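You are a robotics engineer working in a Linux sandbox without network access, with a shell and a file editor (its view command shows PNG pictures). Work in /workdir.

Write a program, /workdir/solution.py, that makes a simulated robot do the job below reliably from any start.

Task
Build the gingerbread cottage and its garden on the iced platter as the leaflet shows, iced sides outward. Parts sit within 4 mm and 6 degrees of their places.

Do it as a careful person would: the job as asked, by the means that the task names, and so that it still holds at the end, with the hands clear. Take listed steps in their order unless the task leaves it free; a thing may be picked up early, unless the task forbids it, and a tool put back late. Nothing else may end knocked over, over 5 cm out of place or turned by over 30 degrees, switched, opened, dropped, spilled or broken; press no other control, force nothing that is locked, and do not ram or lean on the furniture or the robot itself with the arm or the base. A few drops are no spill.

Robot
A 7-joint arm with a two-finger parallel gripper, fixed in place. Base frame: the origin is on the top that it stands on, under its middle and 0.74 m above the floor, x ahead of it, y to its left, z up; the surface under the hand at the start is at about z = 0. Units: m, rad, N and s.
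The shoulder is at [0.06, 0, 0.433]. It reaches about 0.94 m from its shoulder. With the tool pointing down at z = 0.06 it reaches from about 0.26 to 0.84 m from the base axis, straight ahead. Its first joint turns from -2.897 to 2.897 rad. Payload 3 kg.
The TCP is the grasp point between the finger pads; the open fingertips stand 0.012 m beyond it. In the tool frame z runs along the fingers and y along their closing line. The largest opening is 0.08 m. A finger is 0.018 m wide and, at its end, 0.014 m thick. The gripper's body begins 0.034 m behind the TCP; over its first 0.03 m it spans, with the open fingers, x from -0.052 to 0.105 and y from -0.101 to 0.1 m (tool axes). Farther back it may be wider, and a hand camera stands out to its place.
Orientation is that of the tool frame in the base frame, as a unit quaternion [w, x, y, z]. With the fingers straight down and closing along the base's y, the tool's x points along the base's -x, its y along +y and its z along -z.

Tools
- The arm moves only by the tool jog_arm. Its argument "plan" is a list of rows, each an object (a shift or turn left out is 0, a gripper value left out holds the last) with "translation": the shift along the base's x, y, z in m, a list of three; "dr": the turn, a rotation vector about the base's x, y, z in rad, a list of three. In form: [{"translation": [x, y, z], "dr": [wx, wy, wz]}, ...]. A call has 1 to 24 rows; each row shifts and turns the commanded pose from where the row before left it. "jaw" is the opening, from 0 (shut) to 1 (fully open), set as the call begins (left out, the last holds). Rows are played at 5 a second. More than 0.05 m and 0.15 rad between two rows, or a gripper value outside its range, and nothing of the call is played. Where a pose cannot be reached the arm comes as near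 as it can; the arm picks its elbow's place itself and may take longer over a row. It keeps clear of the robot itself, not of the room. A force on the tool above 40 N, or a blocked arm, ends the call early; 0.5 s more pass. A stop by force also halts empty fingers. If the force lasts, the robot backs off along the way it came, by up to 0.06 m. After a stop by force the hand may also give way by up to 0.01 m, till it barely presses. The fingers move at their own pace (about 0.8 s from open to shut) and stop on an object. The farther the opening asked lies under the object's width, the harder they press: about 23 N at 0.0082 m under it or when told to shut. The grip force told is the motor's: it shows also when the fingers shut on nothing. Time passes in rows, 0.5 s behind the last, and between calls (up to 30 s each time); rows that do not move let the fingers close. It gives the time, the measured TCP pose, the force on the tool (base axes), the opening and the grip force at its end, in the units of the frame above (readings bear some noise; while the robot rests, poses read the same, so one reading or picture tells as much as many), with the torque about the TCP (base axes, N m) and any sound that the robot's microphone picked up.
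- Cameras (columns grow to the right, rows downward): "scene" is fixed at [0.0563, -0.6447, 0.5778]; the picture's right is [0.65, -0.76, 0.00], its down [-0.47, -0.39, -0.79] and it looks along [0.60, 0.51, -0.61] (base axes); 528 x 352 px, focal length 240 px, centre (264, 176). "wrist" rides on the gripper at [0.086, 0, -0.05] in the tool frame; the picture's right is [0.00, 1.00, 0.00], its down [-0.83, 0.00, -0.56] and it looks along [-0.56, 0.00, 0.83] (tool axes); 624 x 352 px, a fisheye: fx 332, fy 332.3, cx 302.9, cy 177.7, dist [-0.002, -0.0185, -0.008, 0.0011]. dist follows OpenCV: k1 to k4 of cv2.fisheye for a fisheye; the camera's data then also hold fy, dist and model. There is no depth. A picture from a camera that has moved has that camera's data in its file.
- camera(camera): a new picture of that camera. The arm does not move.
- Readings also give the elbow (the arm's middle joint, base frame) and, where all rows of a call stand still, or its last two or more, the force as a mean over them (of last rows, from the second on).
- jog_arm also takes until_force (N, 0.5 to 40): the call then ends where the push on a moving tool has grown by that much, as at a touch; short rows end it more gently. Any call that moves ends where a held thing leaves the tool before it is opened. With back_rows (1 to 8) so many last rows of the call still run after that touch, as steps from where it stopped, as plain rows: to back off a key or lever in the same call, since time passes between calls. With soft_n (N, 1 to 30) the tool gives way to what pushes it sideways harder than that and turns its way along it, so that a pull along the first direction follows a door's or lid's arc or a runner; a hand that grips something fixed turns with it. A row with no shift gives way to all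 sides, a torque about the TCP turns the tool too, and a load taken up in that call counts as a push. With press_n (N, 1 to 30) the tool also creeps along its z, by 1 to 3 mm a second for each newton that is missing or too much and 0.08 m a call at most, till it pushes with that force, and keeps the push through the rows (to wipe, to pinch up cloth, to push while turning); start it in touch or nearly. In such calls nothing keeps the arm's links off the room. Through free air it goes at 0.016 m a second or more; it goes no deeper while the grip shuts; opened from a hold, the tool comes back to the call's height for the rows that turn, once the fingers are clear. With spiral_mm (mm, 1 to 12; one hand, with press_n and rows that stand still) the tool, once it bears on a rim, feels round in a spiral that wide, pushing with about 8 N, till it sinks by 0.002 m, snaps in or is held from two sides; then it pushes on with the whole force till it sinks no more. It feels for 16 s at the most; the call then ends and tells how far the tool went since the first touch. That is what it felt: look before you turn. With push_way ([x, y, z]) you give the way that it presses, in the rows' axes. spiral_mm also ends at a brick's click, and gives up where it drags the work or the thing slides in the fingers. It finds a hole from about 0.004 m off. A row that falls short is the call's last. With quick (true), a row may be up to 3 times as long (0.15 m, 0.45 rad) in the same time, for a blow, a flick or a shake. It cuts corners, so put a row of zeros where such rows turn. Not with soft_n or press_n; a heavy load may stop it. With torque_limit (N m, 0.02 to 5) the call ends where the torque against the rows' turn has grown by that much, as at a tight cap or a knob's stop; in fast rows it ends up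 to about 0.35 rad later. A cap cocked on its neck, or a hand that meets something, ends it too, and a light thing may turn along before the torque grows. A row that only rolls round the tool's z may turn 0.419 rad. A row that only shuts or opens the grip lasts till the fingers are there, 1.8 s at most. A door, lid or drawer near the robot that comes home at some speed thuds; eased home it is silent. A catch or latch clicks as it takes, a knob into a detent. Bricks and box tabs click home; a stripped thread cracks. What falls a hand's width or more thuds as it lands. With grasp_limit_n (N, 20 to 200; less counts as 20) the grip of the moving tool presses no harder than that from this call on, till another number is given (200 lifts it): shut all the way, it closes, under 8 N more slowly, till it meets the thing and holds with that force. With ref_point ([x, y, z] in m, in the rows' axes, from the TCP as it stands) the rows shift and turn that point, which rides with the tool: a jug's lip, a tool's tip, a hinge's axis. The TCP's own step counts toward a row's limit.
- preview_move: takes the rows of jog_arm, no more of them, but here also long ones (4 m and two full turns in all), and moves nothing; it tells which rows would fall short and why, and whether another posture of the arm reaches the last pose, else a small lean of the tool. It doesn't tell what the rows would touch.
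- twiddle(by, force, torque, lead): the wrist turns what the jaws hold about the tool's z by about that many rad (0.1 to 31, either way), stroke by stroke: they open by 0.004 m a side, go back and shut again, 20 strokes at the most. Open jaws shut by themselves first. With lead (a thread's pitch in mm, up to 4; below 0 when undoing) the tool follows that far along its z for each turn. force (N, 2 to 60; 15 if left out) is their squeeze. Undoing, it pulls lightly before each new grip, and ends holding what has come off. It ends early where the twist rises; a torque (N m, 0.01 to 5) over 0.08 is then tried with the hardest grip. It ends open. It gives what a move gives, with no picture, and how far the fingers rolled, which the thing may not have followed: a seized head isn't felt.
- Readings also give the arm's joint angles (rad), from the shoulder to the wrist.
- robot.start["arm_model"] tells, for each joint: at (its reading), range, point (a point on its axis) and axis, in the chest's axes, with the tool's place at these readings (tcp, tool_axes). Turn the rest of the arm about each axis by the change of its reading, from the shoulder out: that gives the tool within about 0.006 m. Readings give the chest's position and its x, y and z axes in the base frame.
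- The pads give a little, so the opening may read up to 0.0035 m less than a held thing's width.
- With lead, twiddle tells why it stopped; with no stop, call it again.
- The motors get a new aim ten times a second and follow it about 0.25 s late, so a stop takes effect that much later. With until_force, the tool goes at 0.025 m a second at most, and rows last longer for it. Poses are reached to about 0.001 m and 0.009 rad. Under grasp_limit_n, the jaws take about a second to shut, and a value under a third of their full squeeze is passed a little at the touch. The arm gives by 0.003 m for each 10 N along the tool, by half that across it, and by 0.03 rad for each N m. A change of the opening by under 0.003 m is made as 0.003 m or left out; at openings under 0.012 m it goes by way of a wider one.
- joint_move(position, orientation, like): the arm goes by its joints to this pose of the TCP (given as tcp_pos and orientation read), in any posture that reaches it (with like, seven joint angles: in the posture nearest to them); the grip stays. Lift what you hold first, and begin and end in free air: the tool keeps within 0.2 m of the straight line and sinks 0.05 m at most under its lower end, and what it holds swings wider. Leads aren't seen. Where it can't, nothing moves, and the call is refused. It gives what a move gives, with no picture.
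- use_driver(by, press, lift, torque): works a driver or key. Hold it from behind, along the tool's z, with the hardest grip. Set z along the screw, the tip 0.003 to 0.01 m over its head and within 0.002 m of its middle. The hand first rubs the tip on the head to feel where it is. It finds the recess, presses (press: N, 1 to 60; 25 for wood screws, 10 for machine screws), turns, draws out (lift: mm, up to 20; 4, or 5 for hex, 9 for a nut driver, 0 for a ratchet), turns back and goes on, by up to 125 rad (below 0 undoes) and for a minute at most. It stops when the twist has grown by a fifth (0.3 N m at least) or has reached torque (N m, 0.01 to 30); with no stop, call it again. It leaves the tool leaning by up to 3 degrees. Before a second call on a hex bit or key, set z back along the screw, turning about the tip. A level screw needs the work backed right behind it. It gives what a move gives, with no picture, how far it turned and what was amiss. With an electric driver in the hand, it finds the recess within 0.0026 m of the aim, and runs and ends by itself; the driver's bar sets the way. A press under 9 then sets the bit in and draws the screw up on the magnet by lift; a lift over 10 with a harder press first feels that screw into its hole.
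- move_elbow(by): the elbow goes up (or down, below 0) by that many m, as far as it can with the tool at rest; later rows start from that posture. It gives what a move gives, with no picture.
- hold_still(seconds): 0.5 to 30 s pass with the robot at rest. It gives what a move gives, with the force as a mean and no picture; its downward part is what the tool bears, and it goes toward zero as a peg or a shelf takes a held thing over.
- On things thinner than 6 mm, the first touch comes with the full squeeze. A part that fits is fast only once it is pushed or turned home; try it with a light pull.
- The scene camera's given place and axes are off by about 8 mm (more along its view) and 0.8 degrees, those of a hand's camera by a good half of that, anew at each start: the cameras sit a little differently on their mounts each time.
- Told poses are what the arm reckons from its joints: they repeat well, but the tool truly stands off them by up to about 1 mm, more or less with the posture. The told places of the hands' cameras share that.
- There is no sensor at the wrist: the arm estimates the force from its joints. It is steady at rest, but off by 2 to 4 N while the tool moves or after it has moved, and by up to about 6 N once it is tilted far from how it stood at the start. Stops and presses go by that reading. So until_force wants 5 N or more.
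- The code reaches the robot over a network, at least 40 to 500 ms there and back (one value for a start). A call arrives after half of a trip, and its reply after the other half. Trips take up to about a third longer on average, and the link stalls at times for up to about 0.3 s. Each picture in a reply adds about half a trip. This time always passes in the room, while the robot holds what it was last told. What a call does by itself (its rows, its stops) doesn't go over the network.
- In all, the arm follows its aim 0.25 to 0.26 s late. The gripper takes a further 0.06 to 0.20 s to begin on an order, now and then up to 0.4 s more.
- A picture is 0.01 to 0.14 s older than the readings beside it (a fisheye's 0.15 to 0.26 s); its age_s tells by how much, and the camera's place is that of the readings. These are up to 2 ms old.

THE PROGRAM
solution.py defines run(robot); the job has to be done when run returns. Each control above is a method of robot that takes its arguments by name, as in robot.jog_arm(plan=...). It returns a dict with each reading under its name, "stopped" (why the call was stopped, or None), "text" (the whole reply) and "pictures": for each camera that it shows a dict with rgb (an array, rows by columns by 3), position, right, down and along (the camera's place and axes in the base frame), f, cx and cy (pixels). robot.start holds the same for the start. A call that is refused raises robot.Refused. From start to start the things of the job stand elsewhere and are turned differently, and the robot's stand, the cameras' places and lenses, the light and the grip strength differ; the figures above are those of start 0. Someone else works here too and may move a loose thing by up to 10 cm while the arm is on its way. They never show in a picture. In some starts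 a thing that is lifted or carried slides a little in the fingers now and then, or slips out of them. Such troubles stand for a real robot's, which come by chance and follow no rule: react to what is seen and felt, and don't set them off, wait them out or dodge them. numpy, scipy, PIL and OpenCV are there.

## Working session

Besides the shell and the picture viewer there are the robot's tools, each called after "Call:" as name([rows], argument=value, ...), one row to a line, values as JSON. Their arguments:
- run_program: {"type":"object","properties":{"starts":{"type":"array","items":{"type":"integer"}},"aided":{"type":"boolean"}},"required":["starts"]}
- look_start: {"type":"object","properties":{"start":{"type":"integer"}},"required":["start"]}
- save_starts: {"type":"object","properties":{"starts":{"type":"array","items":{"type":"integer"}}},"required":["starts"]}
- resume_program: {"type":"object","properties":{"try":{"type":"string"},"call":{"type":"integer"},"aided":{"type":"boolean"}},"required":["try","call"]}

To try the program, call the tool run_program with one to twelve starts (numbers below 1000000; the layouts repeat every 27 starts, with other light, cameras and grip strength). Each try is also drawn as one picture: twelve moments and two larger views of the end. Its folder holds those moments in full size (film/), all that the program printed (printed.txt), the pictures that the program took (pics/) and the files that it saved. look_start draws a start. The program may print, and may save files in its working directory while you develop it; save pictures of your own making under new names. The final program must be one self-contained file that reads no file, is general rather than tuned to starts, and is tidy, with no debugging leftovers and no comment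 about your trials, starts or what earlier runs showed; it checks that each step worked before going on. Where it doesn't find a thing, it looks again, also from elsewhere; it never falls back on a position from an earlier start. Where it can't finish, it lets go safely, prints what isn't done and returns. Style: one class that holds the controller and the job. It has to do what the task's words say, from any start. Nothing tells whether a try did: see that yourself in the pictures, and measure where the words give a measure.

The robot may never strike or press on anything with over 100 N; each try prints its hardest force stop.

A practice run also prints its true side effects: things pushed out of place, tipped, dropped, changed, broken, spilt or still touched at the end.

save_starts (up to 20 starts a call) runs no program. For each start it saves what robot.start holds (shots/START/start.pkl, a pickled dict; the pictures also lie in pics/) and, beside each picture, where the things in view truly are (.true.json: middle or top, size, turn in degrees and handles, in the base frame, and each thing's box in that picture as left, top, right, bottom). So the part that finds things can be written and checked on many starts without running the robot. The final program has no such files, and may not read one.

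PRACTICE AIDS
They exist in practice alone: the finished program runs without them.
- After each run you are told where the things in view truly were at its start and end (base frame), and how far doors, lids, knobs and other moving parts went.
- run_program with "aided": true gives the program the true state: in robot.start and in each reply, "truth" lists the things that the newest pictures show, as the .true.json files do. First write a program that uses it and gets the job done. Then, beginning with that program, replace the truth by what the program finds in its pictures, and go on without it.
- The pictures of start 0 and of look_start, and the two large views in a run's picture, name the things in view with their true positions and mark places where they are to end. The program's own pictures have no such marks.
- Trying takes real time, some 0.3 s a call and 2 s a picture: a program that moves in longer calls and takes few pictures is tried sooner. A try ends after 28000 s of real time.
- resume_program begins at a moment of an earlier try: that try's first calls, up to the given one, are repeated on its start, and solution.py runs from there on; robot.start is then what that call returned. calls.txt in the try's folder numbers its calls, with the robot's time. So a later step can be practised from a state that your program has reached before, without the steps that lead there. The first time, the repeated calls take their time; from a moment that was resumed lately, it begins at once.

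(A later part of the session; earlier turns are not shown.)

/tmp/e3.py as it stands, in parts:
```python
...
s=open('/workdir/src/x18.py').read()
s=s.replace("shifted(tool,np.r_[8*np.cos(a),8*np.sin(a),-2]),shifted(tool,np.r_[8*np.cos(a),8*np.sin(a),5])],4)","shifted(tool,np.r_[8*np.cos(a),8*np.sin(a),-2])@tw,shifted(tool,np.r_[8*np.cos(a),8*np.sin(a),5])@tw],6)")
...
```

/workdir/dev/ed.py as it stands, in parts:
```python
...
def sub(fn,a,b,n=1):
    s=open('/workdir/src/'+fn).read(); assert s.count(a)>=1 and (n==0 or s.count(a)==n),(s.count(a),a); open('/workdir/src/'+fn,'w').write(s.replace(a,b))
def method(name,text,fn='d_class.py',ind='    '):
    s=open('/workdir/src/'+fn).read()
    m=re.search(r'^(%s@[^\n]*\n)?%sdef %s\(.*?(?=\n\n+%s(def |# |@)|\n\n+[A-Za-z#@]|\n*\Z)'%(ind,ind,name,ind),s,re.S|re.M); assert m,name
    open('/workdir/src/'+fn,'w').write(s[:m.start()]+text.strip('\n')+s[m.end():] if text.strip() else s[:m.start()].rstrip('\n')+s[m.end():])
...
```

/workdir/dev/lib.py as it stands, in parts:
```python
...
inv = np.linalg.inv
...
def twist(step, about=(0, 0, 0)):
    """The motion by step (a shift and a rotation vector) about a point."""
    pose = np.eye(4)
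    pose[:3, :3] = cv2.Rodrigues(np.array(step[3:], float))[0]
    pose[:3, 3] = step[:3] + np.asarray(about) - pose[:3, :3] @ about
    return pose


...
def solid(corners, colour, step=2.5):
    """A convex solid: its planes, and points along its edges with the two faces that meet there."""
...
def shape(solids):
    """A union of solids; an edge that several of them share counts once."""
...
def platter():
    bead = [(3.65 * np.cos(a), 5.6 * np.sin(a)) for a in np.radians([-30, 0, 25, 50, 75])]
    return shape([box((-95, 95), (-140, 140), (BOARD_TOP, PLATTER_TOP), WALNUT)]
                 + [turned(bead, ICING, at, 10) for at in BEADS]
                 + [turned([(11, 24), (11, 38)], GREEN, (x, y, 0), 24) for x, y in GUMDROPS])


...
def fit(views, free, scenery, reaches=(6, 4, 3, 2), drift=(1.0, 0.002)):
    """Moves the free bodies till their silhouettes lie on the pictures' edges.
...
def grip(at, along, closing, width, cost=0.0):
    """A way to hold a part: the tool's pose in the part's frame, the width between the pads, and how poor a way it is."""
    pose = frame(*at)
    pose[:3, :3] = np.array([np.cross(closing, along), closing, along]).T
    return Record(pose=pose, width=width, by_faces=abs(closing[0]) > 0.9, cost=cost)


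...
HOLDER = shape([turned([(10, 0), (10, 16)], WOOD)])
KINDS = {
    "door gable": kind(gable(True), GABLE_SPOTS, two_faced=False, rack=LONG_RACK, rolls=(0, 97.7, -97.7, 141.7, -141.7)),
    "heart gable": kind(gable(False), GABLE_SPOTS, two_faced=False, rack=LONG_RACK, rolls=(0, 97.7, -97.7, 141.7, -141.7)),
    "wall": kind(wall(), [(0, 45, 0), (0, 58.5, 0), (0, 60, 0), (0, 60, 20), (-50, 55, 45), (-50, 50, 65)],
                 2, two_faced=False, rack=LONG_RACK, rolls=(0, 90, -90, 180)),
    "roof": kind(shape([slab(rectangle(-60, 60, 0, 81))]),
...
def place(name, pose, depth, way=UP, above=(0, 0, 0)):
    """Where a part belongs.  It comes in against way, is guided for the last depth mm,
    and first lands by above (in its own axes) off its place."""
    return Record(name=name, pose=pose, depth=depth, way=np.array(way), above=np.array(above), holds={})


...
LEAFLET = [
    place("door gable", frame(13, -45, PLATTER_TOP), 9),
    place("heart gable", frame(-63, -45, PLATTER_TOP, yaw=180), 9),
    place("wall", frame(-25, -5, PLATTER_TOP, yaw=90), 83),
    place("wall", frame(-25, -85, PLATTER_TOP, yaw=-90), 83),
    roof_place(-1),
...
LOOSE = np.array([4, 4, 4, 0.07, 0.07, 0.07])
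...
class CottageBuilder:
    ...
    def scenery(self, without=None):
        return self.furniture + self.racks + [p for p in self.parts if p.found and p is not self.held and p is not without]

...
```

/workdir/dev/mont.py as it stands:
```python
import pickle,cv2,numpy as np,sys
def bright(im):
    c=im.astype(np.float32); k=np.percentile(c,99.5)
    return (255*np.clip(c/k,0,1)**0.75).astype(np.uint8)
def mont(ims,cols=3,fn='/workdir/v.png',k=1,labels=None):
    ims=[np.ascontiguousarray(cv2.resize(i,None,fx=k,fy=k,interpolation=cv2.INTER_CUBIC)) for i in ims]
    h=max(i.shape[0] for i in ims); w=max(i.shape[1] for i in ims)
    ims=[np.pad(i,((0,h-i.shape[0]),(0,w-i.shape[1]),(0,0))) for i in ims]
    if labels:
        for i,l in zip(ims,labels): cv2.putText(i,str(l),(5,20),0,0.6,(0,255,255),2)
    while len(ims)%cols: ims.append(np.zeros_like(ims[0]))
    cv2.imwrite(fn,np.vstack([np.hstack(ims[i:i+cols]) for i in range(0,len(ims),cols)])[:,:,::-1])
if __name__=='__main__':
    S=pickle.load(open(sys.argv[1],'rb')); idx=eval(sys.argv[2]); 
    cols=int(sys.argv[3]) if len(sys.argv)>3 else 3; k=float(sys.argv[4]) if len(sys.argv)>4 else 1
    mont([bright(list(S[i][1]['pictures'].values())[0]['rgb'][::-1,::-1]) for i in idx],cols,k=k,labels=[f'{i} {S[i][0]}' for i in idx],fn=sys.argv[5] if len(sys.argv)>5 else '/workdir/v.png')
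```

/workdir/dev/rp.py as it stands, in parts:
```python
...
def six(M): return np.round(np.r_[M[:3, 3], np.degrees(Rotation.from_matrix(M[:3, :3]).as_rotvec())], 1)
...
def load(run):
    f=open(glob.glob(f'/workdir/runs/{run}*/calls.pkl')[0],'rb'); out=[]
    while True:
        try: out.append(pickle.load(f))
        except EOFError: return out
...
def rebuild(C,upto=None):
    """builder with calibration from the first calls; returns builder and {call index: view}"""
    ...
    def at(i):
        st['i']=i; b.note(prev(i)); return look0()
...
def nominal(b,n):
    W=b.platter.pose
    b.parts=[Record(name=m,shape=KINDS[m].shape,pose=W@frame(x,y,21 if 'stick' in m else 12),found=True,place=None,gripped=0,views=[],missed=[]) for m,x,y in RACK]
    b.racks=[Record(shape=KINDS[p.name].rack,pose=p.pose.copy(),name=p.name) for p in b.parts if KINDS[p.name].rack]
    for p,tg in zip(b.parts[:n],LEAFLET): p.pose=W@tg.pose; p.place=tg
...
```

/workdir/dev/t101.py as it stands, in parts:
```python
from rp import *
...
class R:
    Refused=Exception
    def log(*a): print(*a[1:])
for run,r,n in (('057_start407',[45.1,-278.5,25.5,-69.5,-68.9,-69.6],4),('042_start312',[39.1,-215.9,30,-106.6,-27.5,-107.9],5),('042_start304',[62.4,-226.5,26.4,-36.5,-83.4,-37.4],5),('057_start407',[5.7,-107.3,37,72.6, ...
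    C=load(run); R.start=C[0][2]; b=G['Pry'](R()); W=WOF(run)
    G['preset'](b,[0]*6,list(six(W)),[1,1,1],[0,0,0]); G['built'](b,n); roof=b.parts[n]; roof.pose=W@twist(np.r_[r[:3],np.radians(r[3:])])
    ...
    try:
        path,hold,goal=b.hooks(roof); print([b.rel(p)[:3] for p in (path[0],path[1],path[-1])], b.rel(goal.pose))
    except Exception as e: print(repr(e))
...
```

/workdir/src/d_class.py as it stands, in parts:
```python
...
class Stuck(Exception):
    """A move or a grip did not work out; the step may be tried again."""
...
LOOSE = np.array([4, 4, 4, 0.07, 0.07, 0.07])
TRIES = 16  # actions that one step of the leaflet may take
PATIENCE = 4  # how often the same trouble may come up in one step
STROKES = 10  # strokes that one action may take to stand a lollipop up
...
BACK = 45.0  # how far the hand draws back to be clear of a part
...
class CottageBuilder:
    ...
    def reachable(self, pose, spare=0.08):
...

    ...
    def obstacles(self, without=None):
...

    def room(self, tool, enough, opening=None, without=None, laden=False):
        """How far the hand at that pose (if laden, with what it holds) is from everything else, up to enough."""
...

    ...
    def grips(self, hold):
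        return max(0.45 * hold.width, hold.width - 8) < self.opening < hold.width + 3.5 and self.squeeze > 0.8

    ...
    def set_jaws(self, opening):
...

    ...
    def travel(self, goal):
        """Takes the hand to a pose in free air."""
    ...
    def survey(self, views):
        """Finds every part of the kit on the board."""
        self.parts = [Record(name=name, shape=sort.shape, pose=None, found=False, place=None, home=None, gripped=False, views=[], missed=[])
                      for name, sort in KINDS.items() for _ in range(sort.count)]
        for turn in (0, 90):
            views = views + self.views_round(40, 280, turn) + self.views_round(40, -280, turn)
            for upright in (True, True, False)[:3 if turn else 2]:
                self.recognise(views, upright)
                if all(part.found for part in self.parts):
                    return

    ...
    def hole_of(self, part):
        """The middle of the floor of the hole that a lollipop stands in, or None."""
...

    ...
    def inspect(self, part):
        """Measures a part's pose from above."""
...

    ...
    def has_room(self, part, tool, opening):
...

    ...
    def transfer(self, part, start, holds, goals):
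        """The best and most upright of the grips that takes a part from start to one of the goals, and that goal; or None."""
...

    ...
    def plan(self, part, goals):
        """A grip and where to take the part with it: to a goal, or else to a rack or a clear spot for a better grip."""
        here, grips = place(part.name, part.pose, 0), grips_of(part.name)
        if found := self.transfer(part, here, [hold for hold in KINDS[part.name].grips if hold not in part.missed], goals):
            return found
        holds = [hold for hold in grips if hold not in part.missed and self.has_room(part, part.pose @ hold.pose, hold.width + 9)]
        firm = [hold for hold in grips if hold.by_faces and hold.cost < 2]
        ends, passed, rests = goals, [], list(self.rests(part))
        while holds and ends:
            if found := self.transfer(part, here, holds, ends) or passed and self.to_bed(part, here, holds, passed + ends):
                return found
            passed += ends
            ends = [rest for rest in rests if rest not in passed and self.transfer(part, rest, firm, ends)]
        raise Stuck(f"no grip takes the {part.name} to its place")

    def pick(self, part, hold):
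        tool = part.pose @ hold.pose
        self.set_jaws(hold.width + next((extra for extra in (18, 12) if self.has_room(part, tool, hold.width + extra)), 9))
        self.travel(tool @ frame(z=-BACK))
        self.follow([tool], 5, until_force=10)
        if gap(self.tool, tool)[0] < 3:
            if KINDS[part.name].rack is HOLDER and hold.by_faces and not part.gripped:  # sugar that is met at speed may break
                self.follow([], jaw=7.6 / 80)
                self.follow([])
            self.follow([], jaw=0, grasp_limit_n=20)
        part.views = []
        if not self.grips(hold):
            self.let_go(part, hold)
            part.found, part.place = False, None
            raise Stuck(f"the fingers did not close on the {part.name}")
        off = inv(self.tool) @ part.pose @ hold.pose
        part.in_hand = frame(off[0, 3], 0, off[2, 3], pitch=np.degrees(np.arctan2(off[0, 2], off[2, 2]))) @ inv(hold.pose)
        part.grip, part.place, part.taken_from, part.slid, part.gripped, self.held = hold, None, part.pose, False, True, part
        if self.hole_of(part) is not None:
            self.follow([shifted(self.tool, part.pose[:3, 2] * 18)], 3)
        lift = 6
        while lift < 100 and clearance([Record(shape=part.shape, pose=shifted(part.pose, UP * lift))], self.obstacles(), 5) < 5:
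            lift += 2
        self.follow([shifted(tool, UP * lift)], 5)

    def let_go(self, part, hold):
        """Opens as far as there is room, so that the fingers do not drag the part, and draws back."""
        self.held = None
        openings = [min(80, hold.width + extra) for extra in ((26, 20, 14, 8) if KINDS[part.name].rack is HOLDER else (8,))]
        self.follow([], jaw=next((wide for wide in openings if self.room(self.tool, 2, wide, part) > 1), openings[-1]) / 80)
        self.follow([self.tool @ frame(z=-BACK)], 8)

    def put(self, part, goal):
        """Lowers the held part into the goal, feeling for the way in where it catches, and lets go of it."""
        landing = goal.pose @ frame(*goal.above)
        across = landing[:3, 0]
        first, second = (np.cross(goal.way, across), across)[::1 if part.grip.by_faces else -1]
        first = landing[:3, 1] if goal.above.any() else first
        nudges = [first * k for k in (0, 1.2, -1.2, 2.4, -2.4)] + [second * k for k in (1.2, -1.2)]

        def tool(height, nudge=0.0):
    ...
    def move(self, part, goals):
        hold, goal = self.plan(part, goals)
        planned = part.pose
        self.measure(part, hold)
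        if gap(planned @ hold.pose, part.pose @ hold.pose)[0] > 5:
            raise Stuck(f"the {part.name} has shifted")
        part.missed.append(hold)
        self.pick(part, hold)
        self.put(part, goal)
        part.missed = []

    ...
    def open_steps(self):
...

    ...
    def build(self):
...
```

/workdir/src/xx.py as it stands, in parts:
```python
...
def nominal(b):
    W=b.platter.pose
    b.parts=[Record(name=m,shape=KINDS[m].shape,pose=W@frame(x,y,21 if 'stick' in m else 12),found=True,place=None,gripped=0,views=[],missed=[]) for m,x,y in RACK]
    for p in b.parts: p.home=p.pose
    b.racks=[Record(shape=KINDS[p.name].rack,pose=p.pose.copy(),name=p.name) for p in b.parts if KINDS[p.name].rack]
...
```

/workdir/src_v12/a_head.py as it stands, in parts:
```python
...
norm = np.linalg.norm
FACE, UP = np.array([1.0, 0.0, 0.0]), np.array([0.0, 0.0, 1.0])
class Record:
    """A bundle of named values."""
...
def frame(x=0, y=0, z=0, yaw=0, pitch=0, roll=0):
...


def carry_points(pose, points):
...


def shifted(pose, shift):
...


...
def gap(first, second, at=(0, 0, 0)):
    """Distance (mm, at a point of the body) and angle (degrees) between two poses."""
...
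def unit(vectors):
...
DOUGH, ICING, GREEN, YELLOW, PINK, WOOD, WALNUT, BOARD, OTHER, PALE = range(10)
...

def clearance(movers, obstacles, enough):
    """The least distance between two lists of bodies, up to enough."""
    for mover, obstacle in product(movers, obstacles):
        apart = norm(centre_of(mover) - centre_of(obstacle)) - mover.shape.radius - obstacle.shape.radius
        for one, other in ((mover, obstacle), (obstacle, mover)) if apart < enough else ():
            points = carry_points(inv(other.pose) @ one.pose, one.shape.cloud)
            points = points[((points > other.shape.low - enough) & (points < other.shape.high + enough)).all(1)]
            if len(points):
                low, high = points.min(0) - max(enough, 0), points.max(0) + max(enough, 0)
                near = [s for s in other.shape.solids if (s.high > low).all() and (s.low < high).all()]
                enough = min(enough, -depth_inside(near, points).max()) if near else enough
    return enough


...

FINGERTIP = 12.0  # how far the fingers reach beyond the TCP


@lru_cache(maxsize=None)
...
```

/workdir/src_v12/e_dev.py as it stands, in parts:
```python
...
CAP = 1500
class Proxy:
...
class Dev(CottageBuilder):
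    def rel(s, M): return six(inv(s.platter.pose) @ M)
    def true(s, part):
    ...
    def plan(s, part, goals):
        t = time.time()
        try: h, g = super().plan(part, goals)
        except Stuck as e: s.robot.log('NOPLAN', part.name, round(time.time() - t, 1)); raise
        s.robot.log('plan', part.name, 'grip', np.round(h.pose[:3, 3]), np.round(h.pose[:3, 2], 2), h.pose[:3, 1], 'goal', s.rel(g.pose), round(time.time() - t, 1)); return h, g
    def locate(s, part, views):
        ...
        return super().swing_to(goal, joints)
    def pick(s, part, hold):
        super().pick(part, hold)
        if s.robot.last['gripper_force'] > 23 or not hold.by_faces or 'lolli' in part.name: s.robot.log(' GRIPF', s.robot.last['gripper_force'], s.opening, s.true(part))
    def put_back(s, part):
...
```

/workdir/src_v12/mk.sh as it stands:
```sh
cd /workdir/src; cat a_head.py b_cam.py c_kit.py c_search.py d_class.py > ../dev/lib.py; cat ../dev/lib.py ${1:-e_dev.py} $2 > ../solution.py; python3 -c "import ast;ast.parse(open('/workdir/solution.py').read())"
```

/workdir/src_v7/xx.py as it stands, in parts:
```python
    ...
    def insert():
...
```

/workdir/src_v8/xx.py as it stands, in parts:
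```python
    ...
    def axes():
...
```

View /workdir/v.png

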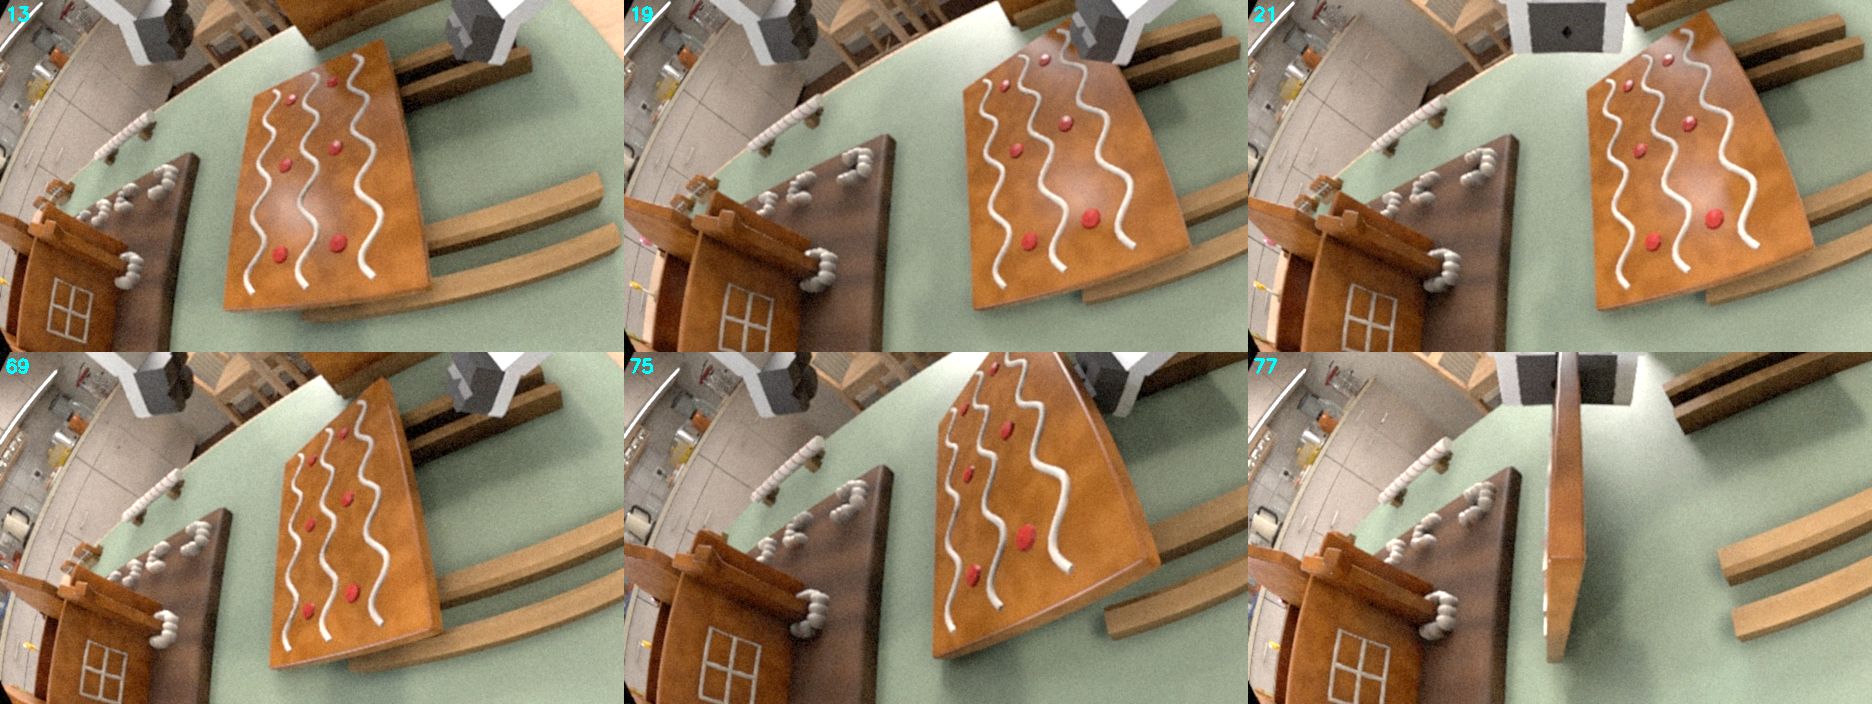

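```bash
cd /workdir/dev; grep -E "plan|GRIPF" ../runs/057_start416/log.txt ../runs/057_start408/log.txt | grep -B1 -E "GRIPF [0-9.]+ [1-9][0-9]" | cut -c1-170; cat > t102.py <<'E'
from rp import *
def scaled(sh,s):
    return shape([solid((p.corners-sh.centre)*s+sh.centre,p.colour) for p in sh.solids])
def test(run,name,idx,pose6,n,sy,sz):
    C=load(run); b=rebuild(C); nominal(b,n)
    views=[b.at(i) for i in idx]
    part=[p for p in b.parts if p.name==name][-1]
    res=[]
    for a,c in product(sy,sz):
        part.shape=scaled(KINDS[name].shape,np.array([1,a,c])); part.pose=b.platter.pose@twist(np.r_[pose6[:3],np.radians(pose6[3:])])
        for _ in range(2): fit(views,[(part,LOOSE)],b.scenery(part),(8,6,4,3,2),(0,0))
        res.append((part.matched,round(part.share,2),a,c,six(inv(b.platter.pose)@part.pose)))
    for r in sorted(res,key=lambda r:-r[0])[:6]: print(r)
    print([r for r in res if r[2]==1 and r[3]==1])
test('057_start400','fence',[706,708,712,717,719],[160,312,11,0,0,0],10,(.88,.91,.94,.97,1),(.85,.9,.95,1))
test('057_start400','fence',[639,643,647,649,651],[160,229,39,-0.4,-126.4,127],10,(.88,.91,.94,.97,1),(.85,.9,.95,1))
E
OMP_NUM_THREADS=1 python3 t102.py
```

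```text
(np.int64(277), np.float64(0.73), 0.94, 1, array([162.2, 309.5,   8.6,  -0.4,  -1.6,   0. ]))
(np.int64(271), np.float64(0.72), 0.94, 0.85, array([162.1, 309.6,  10.7,  -0.4,  -1.7,  -0.1]))
(np.int64(260), np.float64(0.71), 0.94, 0.9, array([162.3, 309.5,  10. ,  -0.5,  -2. ,   0. ]))
(np.int64(256), np.float64(0.73), 0.94, 0.95, array([162.3, 309.6,   9.4,  -0.3,  -1.9,   0.1]))
(np.int64(245), np.float64(0.66), 0.97, 0.95, array([164.5, 309.7,   9.1,   0.1,  -5.7,   0.2]))
(np.int64(242), np.float64(0.66), 0.97, 1, array([164.5, 309.6,   8.5,  -0. ,  -5.7,   0.1]))
[(np.int64(186), np.float64(0.52), 1, 1, array([163.1, 311.1,   8.6,   2. ,  -3.1,   0.3]))]
(np.int64(224), np.float64(0.74), 0.91, 0.9, array([ 159.8,  230. ,   39.4,   -1. , -125.6,  128.1]))
(np.int64(221), np.float64(0.71), 0.94, 0.9, array([ 159.7,  229.9,   38.6,   -0.9, -125.7,  128. ]))
(np.int64(221), np.float64(0.69), 0.97, 0.9, array([ 159.5,  229.9,   37.8,   -0.4, -125.5,  127.7]))
(np.int64(209), np.float64(0.69), 0.88, 0.9, array([ 160. ,  230.1,   40.4,   -1.7, -126.3,  127.5]))
(np.int64(205), np.float64(0.63), 1, 0.9, array([ 159.5,  229.8,   36.8,   -0.5, -124.9,  128.2]))
(np.int64(177), np.float64(0.53), 1, 0.95, array([ 158. ,  229.7,   37. ,    2.9, -125.3,  125.2]))
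[(np.int64(164), np.float64(0.49), 1, 1, array([ 158.3,  228.8,   36.6,    1.7, -125.6,  124.8]))]
```

```bash
cd /workdir/dev; cat > t103.py <<'E'
from rp import *
import glob
for d in sorted(glob.glob('/workdir/runs/04[3-9]*')+glob.glob('/workdir/runs/05[0-5]*')+glob.glob('/workdir/runs/057_start40[0-4]'))[:60]:
    try: C=load(d.split('/')[-1])
    except Exception as e: continue
    out=[]
    for i,(n,k,r) in enumerate(C):
        if n=='jog_arm' and 'jaw' in k and 0<k['jaw']*80<9.5 and not isinstance(r,str):
            nx=C[i+1][2] if i+1<len(C) and C[i+1][0]=='jog_arm' and 'jaw' not in C[i+1][1] and not isinstance(C[i+1][2],str) else None
            out.append(f"{k['jaw']*80:.1f}>{r['opening']*1000:.1f}/{r['gripper_force']:.1f}"+(f">{nx['opening']*1000:.1f}/{nx['gripper_force']:.1f}" if nx else ''))
    if out: print(d.split('/')[-1],' '.join(out[:12]))
E
OMP_NUM_THREADS=1 python3 t103.py 2>&1 | cut -c1-260; cat ../src/x10.py | head -30
```

```text
043_start300 7.6>7.0/0.0>7.0/0.2 7.3>8.1/0.1>8.1/0.0 7.0>8.3/0.0>8.3/0.1 7.6>6.8/0.0>6.8/0.0 7.3>7.3/0.0>7.3/0.1 7.0>6.8/0.0>6.8/0.2 8.2>7.8/1.7>7.8/1.6 7.9>8.1/0.6>8.1/0.4 7.9>8.1/0.3>8.1/0.1 7.6>8.1/0.0>8.1/0.1 7.6>8.1/0.0>8.1/0.1 7.3>8.1/0.1>8.1/0.1
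043_start302 7.6>7.7/0.0>7.7/0.1 7.3>7.6/0.1>7.6/0.1 7.0>7.9/0.0>7.9/0.1 7.6>7.7/0.1>7.7/0.1 7.3>7.6/0.0>7.6/0.1 7.0>7.0/0.0>7.0/0.1 8.2>8.3/0.0>8.3/0.0 7.9>8.5/0.1>8.5/0.2 7.9>8.8/0.0>8.8/0.1 7.6>7.9/0.8>7.9/1.0 7.6>7.9/0.5>7.9/0.5 7.3>8.1/0.1>8.1/0.2
043_start308 7.6>6.7/0.0>6.7/0.0 7.3>7.4/0.1>7.4/0.0 7.0>8.6/0.0>8.6/0.1 7.6>7.5/0.1>7.5/0.0 7.3>7.0/0.2>7.0/0.0 7.0>7.8/0.0>7.8/0.0 8.2>8.0/0.3>8.0/0.7 7.9>8.0/0.0>8.0/0.0 7.9>8.0/0.0>8.0/0.0 7.6>8.0/0.2>8.0/0.2 7.6>8.0/0.1>8.0/0.1 7.3>8.2/0.1>8.2/0.0
043_start311 7.6>7.0/0.1>7.0/0.1 7.3>7.8/0.1>7.8/0.1 7.0>7.4/0.2>7.4/0.0 7.6>6.9/0.1>6.9/0.1 7.3>7.6/0.1>7.6/0.1 7.0>7.1/0.0>7.1/0.1 8.2>8.4/0.0>8.4/0.1 7.9>8.8/0.1>8.8/0.0 7.9>7.8/1.4>7.8/1.3 7.6>8.0/0.9>8.0/0.5 7.6>8.0/0.6>8.0/0.1 7.3>8.0/0.1>8.0/0.1
043_start319 7.6>7.6/0.0>7.6/0.1 7.3>7.0/0.0>7.0/0.1 7.0>6.4/0.0>6.4/0.1 7.6>6.7/0.1>6.7/0.2 7.3>7.6/0.0>7.6/0.0 7.0>7.3/0.0>7.3/0.0 8.2>8.4/0.1>8.4/0.0 7.9>9.0/0.0>9.0/0.1 7.9>7.8/1.2>7.8/1.1 7.6>8.1/0.2>8.1/0.4 7.6>8.1/0.2>8.1/0.1 7.3>12.0/0.1>7.3/0.9
043_start321 7.6>7.5/0.2>7.5/0.1 7.3>6.9/0.0>6.9/0.0 7.0>7.8/0.0>7.8/0.0 7.6>7.7/0.0>7.7/0.0 7.3>7.4/0.0>7.4/0.1 7.0>6.8/0.1>6.8/0.0 8.2>8.3/2.3>8.3/2.3 7.9>8.3/0.1>8.3/0.1 7.9>8.6/0.0>8.6/0.1 7.6>7.7/1.4>7.7/1.6 7.6>7.9/0.9>7.9/1.1 7.3>6.8/23.4>7.6/0.5
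044_start302 7.6>7.7/1.0>7.7/2.4 7.6>9.0/0.0>9.0/0.0 7.6>8.3/0.0>8.3/0.0 7.6>7.6/0.0>7.6/0.0 7.6>7.4/0.1>7.4/0.0 6.9>7.6/0.1>7.6/0.0 6.7>7.6/0.1>7.6/0.1 6.4>5.8/0.2>5.8/0.2 6.2>9.4/0.0>7.4/0.0 5.9>7.4/0.1>7.4/0.0 5.7>7.4/0.0>7.4/0.1 5.4>5.8/2.1>5.8/2.6
044_start304 7.6>7.9/1.0>7.9/1.8 7.6>7.8/0.0>7.8/0.0 7.6>7.8/0.1>7.8/0.1 7.6>8.0/0.0>8.0/0.1 7.6>7.6/0.0>7.6/0.0 6.9>7.4/0.0>7.4/0.1 6.7>6.8/0.9>7.0/0.4 6.4>7.0/0.3>7.0/0.8 6.2>6.6/2.5>6.6/2.4 5.9>6.6/3.3>6.6/3.2 5.9>6.5/4.0>6.5/3.5 5.9>7.1/0.0>7.1/0.0
044_start308 7.6>9.1/0.1>9.1/0.1 7.6>9.1/0.2>9.1/0.1 7.6>9.3/0.1>9.3/0.1 7.6>9.1/0.1>9.1/0.0 7.6>9.1/0.0>9.1/0.2 6.9>7.7/4.0>7.7/4.1 6.9>8.6/0.1>5.9/27.4 6.9>9.8/0.0>6.6/0.6 6.7>6.7/0.1>6.7/0.1 6.4>9.0/0.2>6.2/3.0 6.2>6.4/1.8>6.4/2.4 5.9>7.4/0.0>7.4/0.0
044_start319 7.6>9.2/0.0>9.2/0.0 7.6>9.2/0.0>9.2/0.0 7.6>7.3/0.1>7.3/0.0 7.6>7.3/0.0>7.3/0.0 7.6>7.3/0.0>7.3/0.0 6.9>5.9/20.8>5.9/21.5 6.9>7.6/0.1>7.6/0.0 6.7>7.3/0.1>7.3/0.1 6.4>6.4/0.3>6.4/0.1 6.2>6.2/1.5>6.2/1.3 5.9>7.0/0.1>7.0/0.0 5.7>4.8/33.2>4.5/31.2
047_start308 9.2>8.6/0.1>8.6/0.1
047_start319 8.4>9.2/0.0>9.2/0.0
048_start308 9.2>8.6/0.1>8.6/0.1
048_start319 8.4>9.5/0.0>9.5/0.0
053_start311 8.0>8.4/0.2>8.4/0.0
054_start311 7.6>7.7/3.7>7.7/3.1 8.3>9.0/0.1>9.0/0.1 7.6>7.8/0.9>7.8/1.8 8.5>9.4/0.0>9.4/0.1
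054_start321 7.6>7.9/1.2>7.9/1.6 8.4>9.1/0.0>9.1/0.1 7.6>7.7/3.1>7.7/3.3 8.1>8.6/0.1>8.6/0.0
055_start302 7.6>7.9/0.6>7.9/1.4 8.4>9.2/0.1>9.2/0.0 7.6>8.5/0.1>8.5/0.0 8.4>9.2/0.2>9.2/0.1
055_start311 7.6>7.7/3.0>7.7/2.9 8.4>9.2/0.0>9.2/0.0 7.6>7.7/2.5>7.7/3.6 8.5>9.4/0.1>9.4/0.0
057_start402 7.6>7.8/3.0>7.8/3.5 8.5>9.3/0.0>9.3/0.0 7.6>7.8/3.4>7.8/3.3 8.3>8.9/0.0>8.9/0.0
057_start403 7.6>8.0/0.1>8.0/0.6 9.2>8.8/0.1>8.8/0.0 7.6>14.4/0.1>7.8/1.8 9.2>8.8/0.0>8.8/0.0
057_start404 7.6>8.2/0.0>8.2/0.0 8.9>8.2/0.0>8.2/0.1 7.6>8.4/0.1>8.4/0.1 8.1>8.7/0.0>8.7/0.0

def run(robot):
    np.set_printoptions(suppress=True, linewidth=200); P = Proxy(robot); b = Dev(P)
    b.find_platter(); b.calibrate(); nominal(b); rng=np.random.default_rng(int(abs(b.mount[0,3])*1e4)); t0=time.time()
    for k in ('yellow lollipop','pink lollipop'): KINDS[k].grips=KINDS[k].grips[:2]
    fails=0; k=11; W=b.platter.pose; part=b.parts[k]; G=W@LEAFLET[11].pose
    def T():
        t=tr(P,part.name); return t['tilt']
    def Y():
        t=tr(P,part.name); return round((t['yaw']-np.degrees(np.arctan2(W[1,0],W[0,0]))+45)%90-45)
    def insert():
        goals=[place(part.name,G@frame(yaw=y),14) for y in (0,180)]
        hold,goal=b.plan(part,goals); b.measure(part,hold); b.pick(part,hold); o0=b.opening
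        tool=lambda h: shifted(goal.pose,UP*h)@inv(part.in_hand)
        b.travel(tool(25)); b.register([b.look()]); b.follow([tool(17)],5); b.follow([tool(2)],2,until_force=10)
        b.follow([tool(-1.5)],1); b.held=None; b.follow([],jaw=(o0+2.8)/80); b.follow([])
        b.follow([],jaw=26/80); part.pose=b.tool@part.in_hand; b.follow([b.tool@frame(z=-35)],8)
        b.measure(part,hold); P.log('INSERT',T(),Y()); part.views=[]
        return hold,goal.pose@hold.pose
    def push(start,end,R,step):
        """head goes from start to end (xy in G frame)"""
        d=unit(end-start); Rl=inv(G)@R; k=int(abs(d[1])>abs(d[0])); n=np.eye(2)[k]*np.sign(d[k])
        if k: b.set_jaws(0.5); off=-n*22+[7,0]
        else: b.set_jaws(34); off=n*(b.opening/2-3.3)
        def at(xy,z=0):
            M=Rl.copy(); M[:3,3]=np.r_[xy+off,HEAD+5+z]; return G@M
        b.travel(at(start-5*d,32)); b.follow([at(start-5*d)],8); b.follow([at(start-1.5*d)],2)
        r=[T()]
        if step<1:
            b.follow([at(end-4*d)],1); r.append(T())
```

```bash
cd /workdir; python3 - <<'E'
import sys; sys.path.insert(0,'/workdir/dev')
from ed import *
sub('d_class.py','TRIES = 16 ','TRIES = 24 ')
sub('d_class.py','PATIENCE = 4 ','PATIENCE = 6 ')
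sub('d_class.py','''        raise Stuck(f"no grip takes the {part.name} to its place")

''','''
    def hook(self, part):
        """How the lower fingertip of the open, leaning hand gets farthest under an edge of a flat-lying plate and raises it.

        Gives the tool's path, the grip that the jaws then close to, and a rack to stand the plate in.
        """
        top, rests = np.sign(part.pose[2, 0]) * FACE, list(self.rests(part))
        stroke = (80 - KINDS[part.name].thick) / 2
        for bite, lean, toward, offset, side in product((12, 9, 7, 5, 4, 3, 2), np.radians((40, 35, 30)),
                                                        map(in_plane, range(0, 360, 90)), (0, 12, -12, 24, -24), (1, -1)):
            across = np.cross(top, toward)
            offset += part.shape.centre @ across
            ahead, aside = part.shape.cloud @ toward, part.shape.cloud @ across
            near = ahead[abs(aside - offset) < 9].min(initial=ahead.max())
            edge, length = near * toward + offset * across, ahead.max() - near
            hold = grip(edge + (3 - FINGERTIP) * toward, toward, side * top, KINDS[part.name].thick)
            axis, slope = part.pose[:3, :3] @ across, -np.arcsin(part.pose[2, :3] @ toward)
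            tipping = twist(np.r_[0, 0, 0, axis * (np.pi / 2 - lean - slope)], carry_points(part.pose, edge - top * hold.width / 2))
            tool = tipping @ part.pose @ hold.pose @ frame(y=side * stroke, z=bite - 3)
            if length < 30 or not self.has_room(part, tool, 80) or not self.reachable(tool):
                continue
            inward, angles = unit(np.cross(axis, UP)), np.linspace(slope, max(slope, np.pi / 2 - lean - np.arctan2(stroke, length)), 7)
            arc = length * (np.outer(np.sin(angles) - np.sin(slope), UP) + np.outer(np.cos(slope) - np.cos(angles), inward))
            path = [shifted(tool, way + (3 + 4.5 * k ** 0.5) * inward) for k, way in enumerate(arc)]
            if all(self.room(pose, 1, 80, part) > -1 for pose in path[1:]) and (
                    found := self.transfer(part, place(part.name, path[-1] @ inv(hold.pose), 0), [hold], rests)):
                return [shifted(tool, -4 * inward - 1.5 * UP)] + path, *found
        raise Stuck(f"no grip takes the {part.name} to its place")

    def pry_up(self, part):
        """Tips up a plate that lies flat and is too wide for the jaws, and stands it in a rack."""
        self.inspect(part)
        (start, *path), hold, goal = self.hook(part)
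        self.set_jaws(80)
        self.travel(start @ frame(z=-BACK))
        self.follow([start @ frame(z=-8)], 5, until_force=10)
        self.follow([start], 1, until_force=6)
        self.follow([shifted(path[0], UP * np.clip((self.tool - path[0])[2, 3], -1.5, 1))] + path[1:], 2.5, until_force=15)
        part.pose = path[-1] @ inv(hold.pose)
        self.take(part, hold)
        self.put(part, goal)

''')
method('pick','''
    def pick(self, part, hold):
        tool = part.pose @ hold.pose
        self.set_jaws(hold.width + next((extra for extra in (18, 12) if self.has_room(part, tool, hold.width + extra)), 9))
        self.travel(tool @ frame(z=-BACK))
        self.follow([tool], 5, until_force=10)
        self.take(part, hold)

    def close_on(self, part, hold):
        """Shuts the fingers on a part.  A lollipop is met slowly, and only pinched once it has a dent, or it may break."""
        if KINDS[part.name].rack is HOLDER and part.gripped:
            for opening in np.arange(hold.width + 1.5, 0.75 * hold.width, -0.25):
                self.follow([], jaw=(opening + 4) / 80)
                self.follow([], jaw=opening / 80)
                self.follow([])
                if self.squeeze > 1.6:
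                    return
        elif KINDS[part.name].rack is HOLDER and hold.by_faces:
            self.follow([], jaw=(hold.width + 1) / 80)
            self.follow([])
        self.follow([], jaw=0, grasp_limit_n=20)

    def take(self, part, hold):
        """Grips the part that is between the fingers and lifts it clear."""
        tool = part.pose @ hold.pose
        if gap(self.tool, tool)[0] < 3:
            self.close_on(part, hold)
        part.views = []
        if not self.grips(hold):
            self.let_go(part, hold)
            part.found, part.place = False, None
            raise Stuck(f"the fingers did not close on the {part.name}")
        if KINDS[part.name].colour == DOUGH and not hold.by_faces:  # it stays as short as the grip has made it
            part.dents = np.maximum(part.dents, (hold.width - PAD_GIVE - self.opening) * hold.pose[:3, 1] ** 2)
            part.shape = dented(KINDS[part.name].shape, part.dents)
        off = inv(self.tool) @ part.pose @ hold.pose
        part.in_hand = frame(off[0, 3], 0, off[2, 3], pitch=np.degrees(np.arctan2(off[0, 2], off[2, 2]))) @ inv(hold.pose)
        part.grip, part.place, part.taken_from, part.slid, part.gripped, self.held = hold, None, part.pose, False, True, part
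        if self.hole_of(part) is not None:
            self.follow([shifted(self.tool, part.pose[:3, 2] * 18)], 3)
        lift = 6
        while lift < 100 and clearance([Record(shape=part.shape, pose=shifted(part.pose, UP * lift))], self.obstacles(), 5) < 5:
            lift += 2
        self.follow([shifted(tool, UP * lift)], 5)
''')
sub('d_class.py','''        hold, goal = self.plan(part, goals)
        planned = part.pose
''','''        if not (found := self.plan(part, goals)):
            return self.pry_up(part)
        (hold, goal), planned = found, part.pose
''')
sub('d_class.py','for a better grip."""','for a better grip; or None."""')
sub('d_class.py','and self.squeeze > 0.8','and self.squeeze > 0.45')
sub('d_class.py','''home=None, gripped=False, views=[], missed=[])
                      for name''','''home=None, gripped=False,
                             dents=np.zeros(3), views=[], missed=[]) for name''')
sub('a_head.py','''def clearance(movers''','''def dented(body_shape, dents):
    """A shape that is shorter by so much along each of its axes."""
    return shape([solid(s.corners * (1 - dents / (body_shape.high - body_shape.low)), s.colour) for s in body_shape.solids])


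def clearance(movers''')
sub('a_head.py','''FINGERTIP = 12.0  # how far the fingers reach beyond the TCP
''','''FINGERTIP = 12.0  # how far the fingers reach beyond the TCP
PAD_GIVE = 3.0  # by how much the opening reads under the width of what is held
''')
sub('x0.py','gripped=0,','gripped=False,dents=np.zeros(3),')
sub('e_dev.py','''        try: h, g = super().plan(part, goals)
        except Stuck as e: s.robot.log('NOPLAN', part.name, round(time.time() - t, 1)); raise
''','''        f = super().plan(part, goals)
        if not f: s.robot.log('NOPLAN', part.name, round(time.time() - t, 1)); return
        h, g = f
''')
sub('e_dev.py','''    def pick(s, part, hold):
        super().pick(part, hold)
''','''    def hook(s, part):
        t = time.time(); p, h, g = super().hook(part)
        s.robot.log('HOOK', s.rel(p[1])[:3], 'z', (inv(s.platter.pose) @ p[1])[:3, 2].round(2), 'to', s.rel(p[-1])[:3], 'grip', h.pose[:3, 3].round(), 'goal', s.rel(g.pose), round(time.time() - t, 1)); return p, h, g
    def close_on(s, part, hold):
        if s.opening > 78: s.robot.log(' raised', s.true(part))
        super().close_on(part, hold)
    def take(s, part, hold):
        super().take(part, hold)
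''')
E
cat > src/x22.py <<'E'

class Dropper(Dev):
    todrop=()
    def put(s, part, goal):
        k=next((i for i,t in enumerate(FULL) if t.name==part.name and norm((s.platter.pose@t.pose-goal.pose)[:3,3])<5),None); s.armed = k in s.todrop
        if s.armed: s.todrop.remove(k)
        try: return super().put(part, goal)
        finally: s.armed=False
    def follow(s, poses, step=40, **o):
        if getattr(s,'armed',False) and s.held and len(poses)>4:
            s.armed=False; cut=int(s.r2.integers(0,max(1,len(poses)//2)))
            super().follow(poses[:cut+1], step); h,s.held=s.held,None
            s.robot.log('DROPPING',h.name,cut,len(poses),s.rel(s.tool@h.in_hand))
            super().follow(poses[cut+1:cut+4], step, jaw=(s.opening+6)/80); s.held=h
            super().follow([], jaw=0)
        return super().follow(poses, step, **o)
    def survey(s, views):
        s.r2=np.random.default_rng(int(abs(s.mount[0,3])*1e5)); W=s.platter.pose
        if abs(W[1,3]-235)<10: LEAFLET[:]=[FULL[k] for k in ((9,11,10,12) if W[0,3]<500 else (11,9,12,10))]; s.todrop=[9,10,11,12]
        else: LEAFLET[:]=FULL[:6]; s.todrop=[4,4,5,5]
        nominal(s)
        for p in s.parts:
            if 'stick' in p.name: p.pose=p.home=W@frame(165,0,21)
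    def assemble(s):
        while True:
            try: return super().assemble()
            except Stuck as e:
                s.robot.log('GIVEUP',e); t=s.open_steps()[0]; LEAFLET.remove(t); s.held=None
                for p in s.parts:
                    if p.name==t.name and not p.place and (not p.found or gap(p.pose,p.home)[0]>10): s.parts.remove(p); break
def run(robot):
    np.set_printoptions(suppress=True, linewidth=200); t = time.time(); P = Proxy(robot); b = Dropper(P)
    try: b.build()
    except BaseException: P.log(traceback.format_exc()); print('EXC')
    P.log('end', round(time.time() - t))
FULL=list(LEAFLET); CAP=750
E
cat src/x0.py src/x22.py > src/xx.py; sh src/mk.sh e_dev.py xx.py; cd dev; sed -i "s/G\['Pry'\]/G['Dev']/; s/b.hooks(/b.hook(/" t101.py; sed -i "s/    Refused=Exception/    Refused=Exception; last={}/" t101.py; OMP_NUM_THREADS=1 python3 t101.py
```

```text
HOOK [  45.4 -245.3   49.3] z [ 0.    0.5  -0.87] to [  45.6 -218.8   97.2] grip [ 0. -0. -9.] goal [  80. -285.   93.  180.    0.    0.] 1.3
[array([  45.3, -252.3,   47.8]), array([  45.4, -245.3,   49.3]), array([  45.6, -218.8,   97.2])] [  80. -285.   93.  180.    0.    0.]
057_start407 1.3
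HOOK [  65.  -172.4   53. ] z [-0.51 -0.27 -0.82] to [  46.  -184.6   92.2] grip [  0. -24.  90.] goal [  80. -285.   12.    0.    0.    0.] 0.2
[array([  70.9, -168.6,   51.5]), array([  65. , -172.4,   53. ]), array([  46. , -184.6,   92.2])] [  80. -285.   12.    0.    0.    0.]
042_start312 0.2
HOOK [   0.  -196.8   49.6] z [ 0.36  0.35 -0.87] to [  32.2 -167.3  132.1] grip [ -0. -69.  64.] goal [  80.  -325.5   72.   -90.     0.     0. ] 1.1
[array([  -5.1, -201.6,   48.1]), array([   0. , -196.8,   49.6]), array([  32.2, -167.3,  132.1])] [  80.  -325.5   72.   -90.     0.     0. ]
042_start304 1.1
HOOK [  44.5 -170.3   50.3] z [-0.52  0.09 -0.85] to [   2.  -178.3  122.5] grip [-0. 69. 64.] goal [  -5.  -244.5   72.    90.     0.     0. ] 1.5
[array([  51.4, -169. ,   48.8]), array([  44.5, -170.3,   50.3]), array([   2. , -178.3,  122.5])] [  -5.  -244.5   72.    90.     0.     0. ]
057_start407 1.5
```

```bash
cd /workdir; ls; wc -l src/*.py; cat src/mk.sh; cat src/x22.py
```

```text
__pycache__
dev
m_scene.png
m_wrist.png
pics
runs
shots
solution.py
src
src_v1
src_v10
src_v11
src_v12
src_v2
src_v3
src_v4
src_v5
src_v6
src_v7
src_v8
src_v9
start0
tab.py
tab2.py
v.png
v2.png
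   242 src/a_head.py
   184 src/b_cam.py
   127 src/c_kit.py
   180 src/c_search.py
   897 src/d_class.py
    83 src/e_dev.py
     4 src/e_run.py
    18 src/x0.py
    21 src/x1.py
    49 src/x10.py
    25 src/x11.py
    50 src/x12.py
    22 src/x13.py
    44 src/x14.py
    43 src/x15.py
    21 src/x16.py
    45 src/x17.py
    34 src/x18.py
    50 src/x19.py
    43 src/x2.py
    34 src/x20.py
    59 src/x21.py
    36 src/x22.py
    54 src/x3.py
    46 src/x4.py
     9 src/x5.py
    40 src/x6.py
    33 src/x7.py
    18 src/x8.py
    34 src/x9.py
    54 src/xx.py
  2599 total
cd /workdir/src; cat a_head.py b_cam.py c_kit.py c_search.py d_class.py > ../dev/lib.py; cat ../dev/lib.py ${1:-e_dev.py} $2 > ../solution.py; python3 -c "import ast;ast.parse(open('/workdir/solution.py').read())"

class Dropper(Dev):
    todrop=()
    def put(s, part, goal):
        k=next((i for i,t in enumerate(FULL) if t.name==part.name and norm((s.platter.pose@t.pose-goal.pose)[:3,3])<5),None); s.armed = k in s.todrop
        if s.armed: s.todrop.remove(k)
        try: return super().put(part, goal)
        finally: s.armed=False
    def follow(s, poses, step=40, **o):
        if getattr(s,'armed',False) and s.held and len(poses)>4:
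            s.armed=False; cut=int(s.r2.integers(0,max(1,len(poses)//2)))
            super().follow(poses[:cut+1], step); h,s.held=s.held,None
            s.robot.log('DROPPING',h.name,cut,len(poses),s.rel(s.tool@h.in_hand))
            super().follow(poses[cut+1:cut+4], step, jaw=(s.opening+6)/80); s.held=h
            super().follow([], jaw=0)
        return super().follow(poses, step, **o)
    def survey(s, views):
        s.r2=np.random.default_rng(int(abs(s.mount[0,3])*1e5)); W=s.platter.pose
        if abs(W[1,3]-235)<10: LEAFLET[:]=[FULL[k] for k in ((9,11,10,12) if W[0,3]<500 else (11,9,12,10))]; s.todrop=[9,10,11,12]
        else: LEAFLET[:]=FULL[:6]; s.todrop=[4,4,5,5]
        nominal(s)
        for p in s.parts:
            if 'stick' in p.name: p.pose=p.home=W@frame(165,0,21)
    def assemble(s):
        while True:
            try: return super().assemble()
            except Stuck as e:
                s.robot.log('GIVEUP',e); t=s.open_steps()[0]; LEAFLET.remove(t); s.held=None
                for p in s.parts:
                    if p.name==t.name and not p.place and (not p.found or gap(p.pose,p.home)[0]>10): s.parts.remove(p); break
def run(robot):
    np.set_printoptions(suppress=True, linewidth=200); t = time.time(); P = Proxy(robot); b = Dropper(P)
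    try: b.build()
    except BaseException: P.log(traceback.format_exc()); print('EXC')
    P.log('end', round(time.time() - t))
FULL=list(LEAFLET); CAP=750
```

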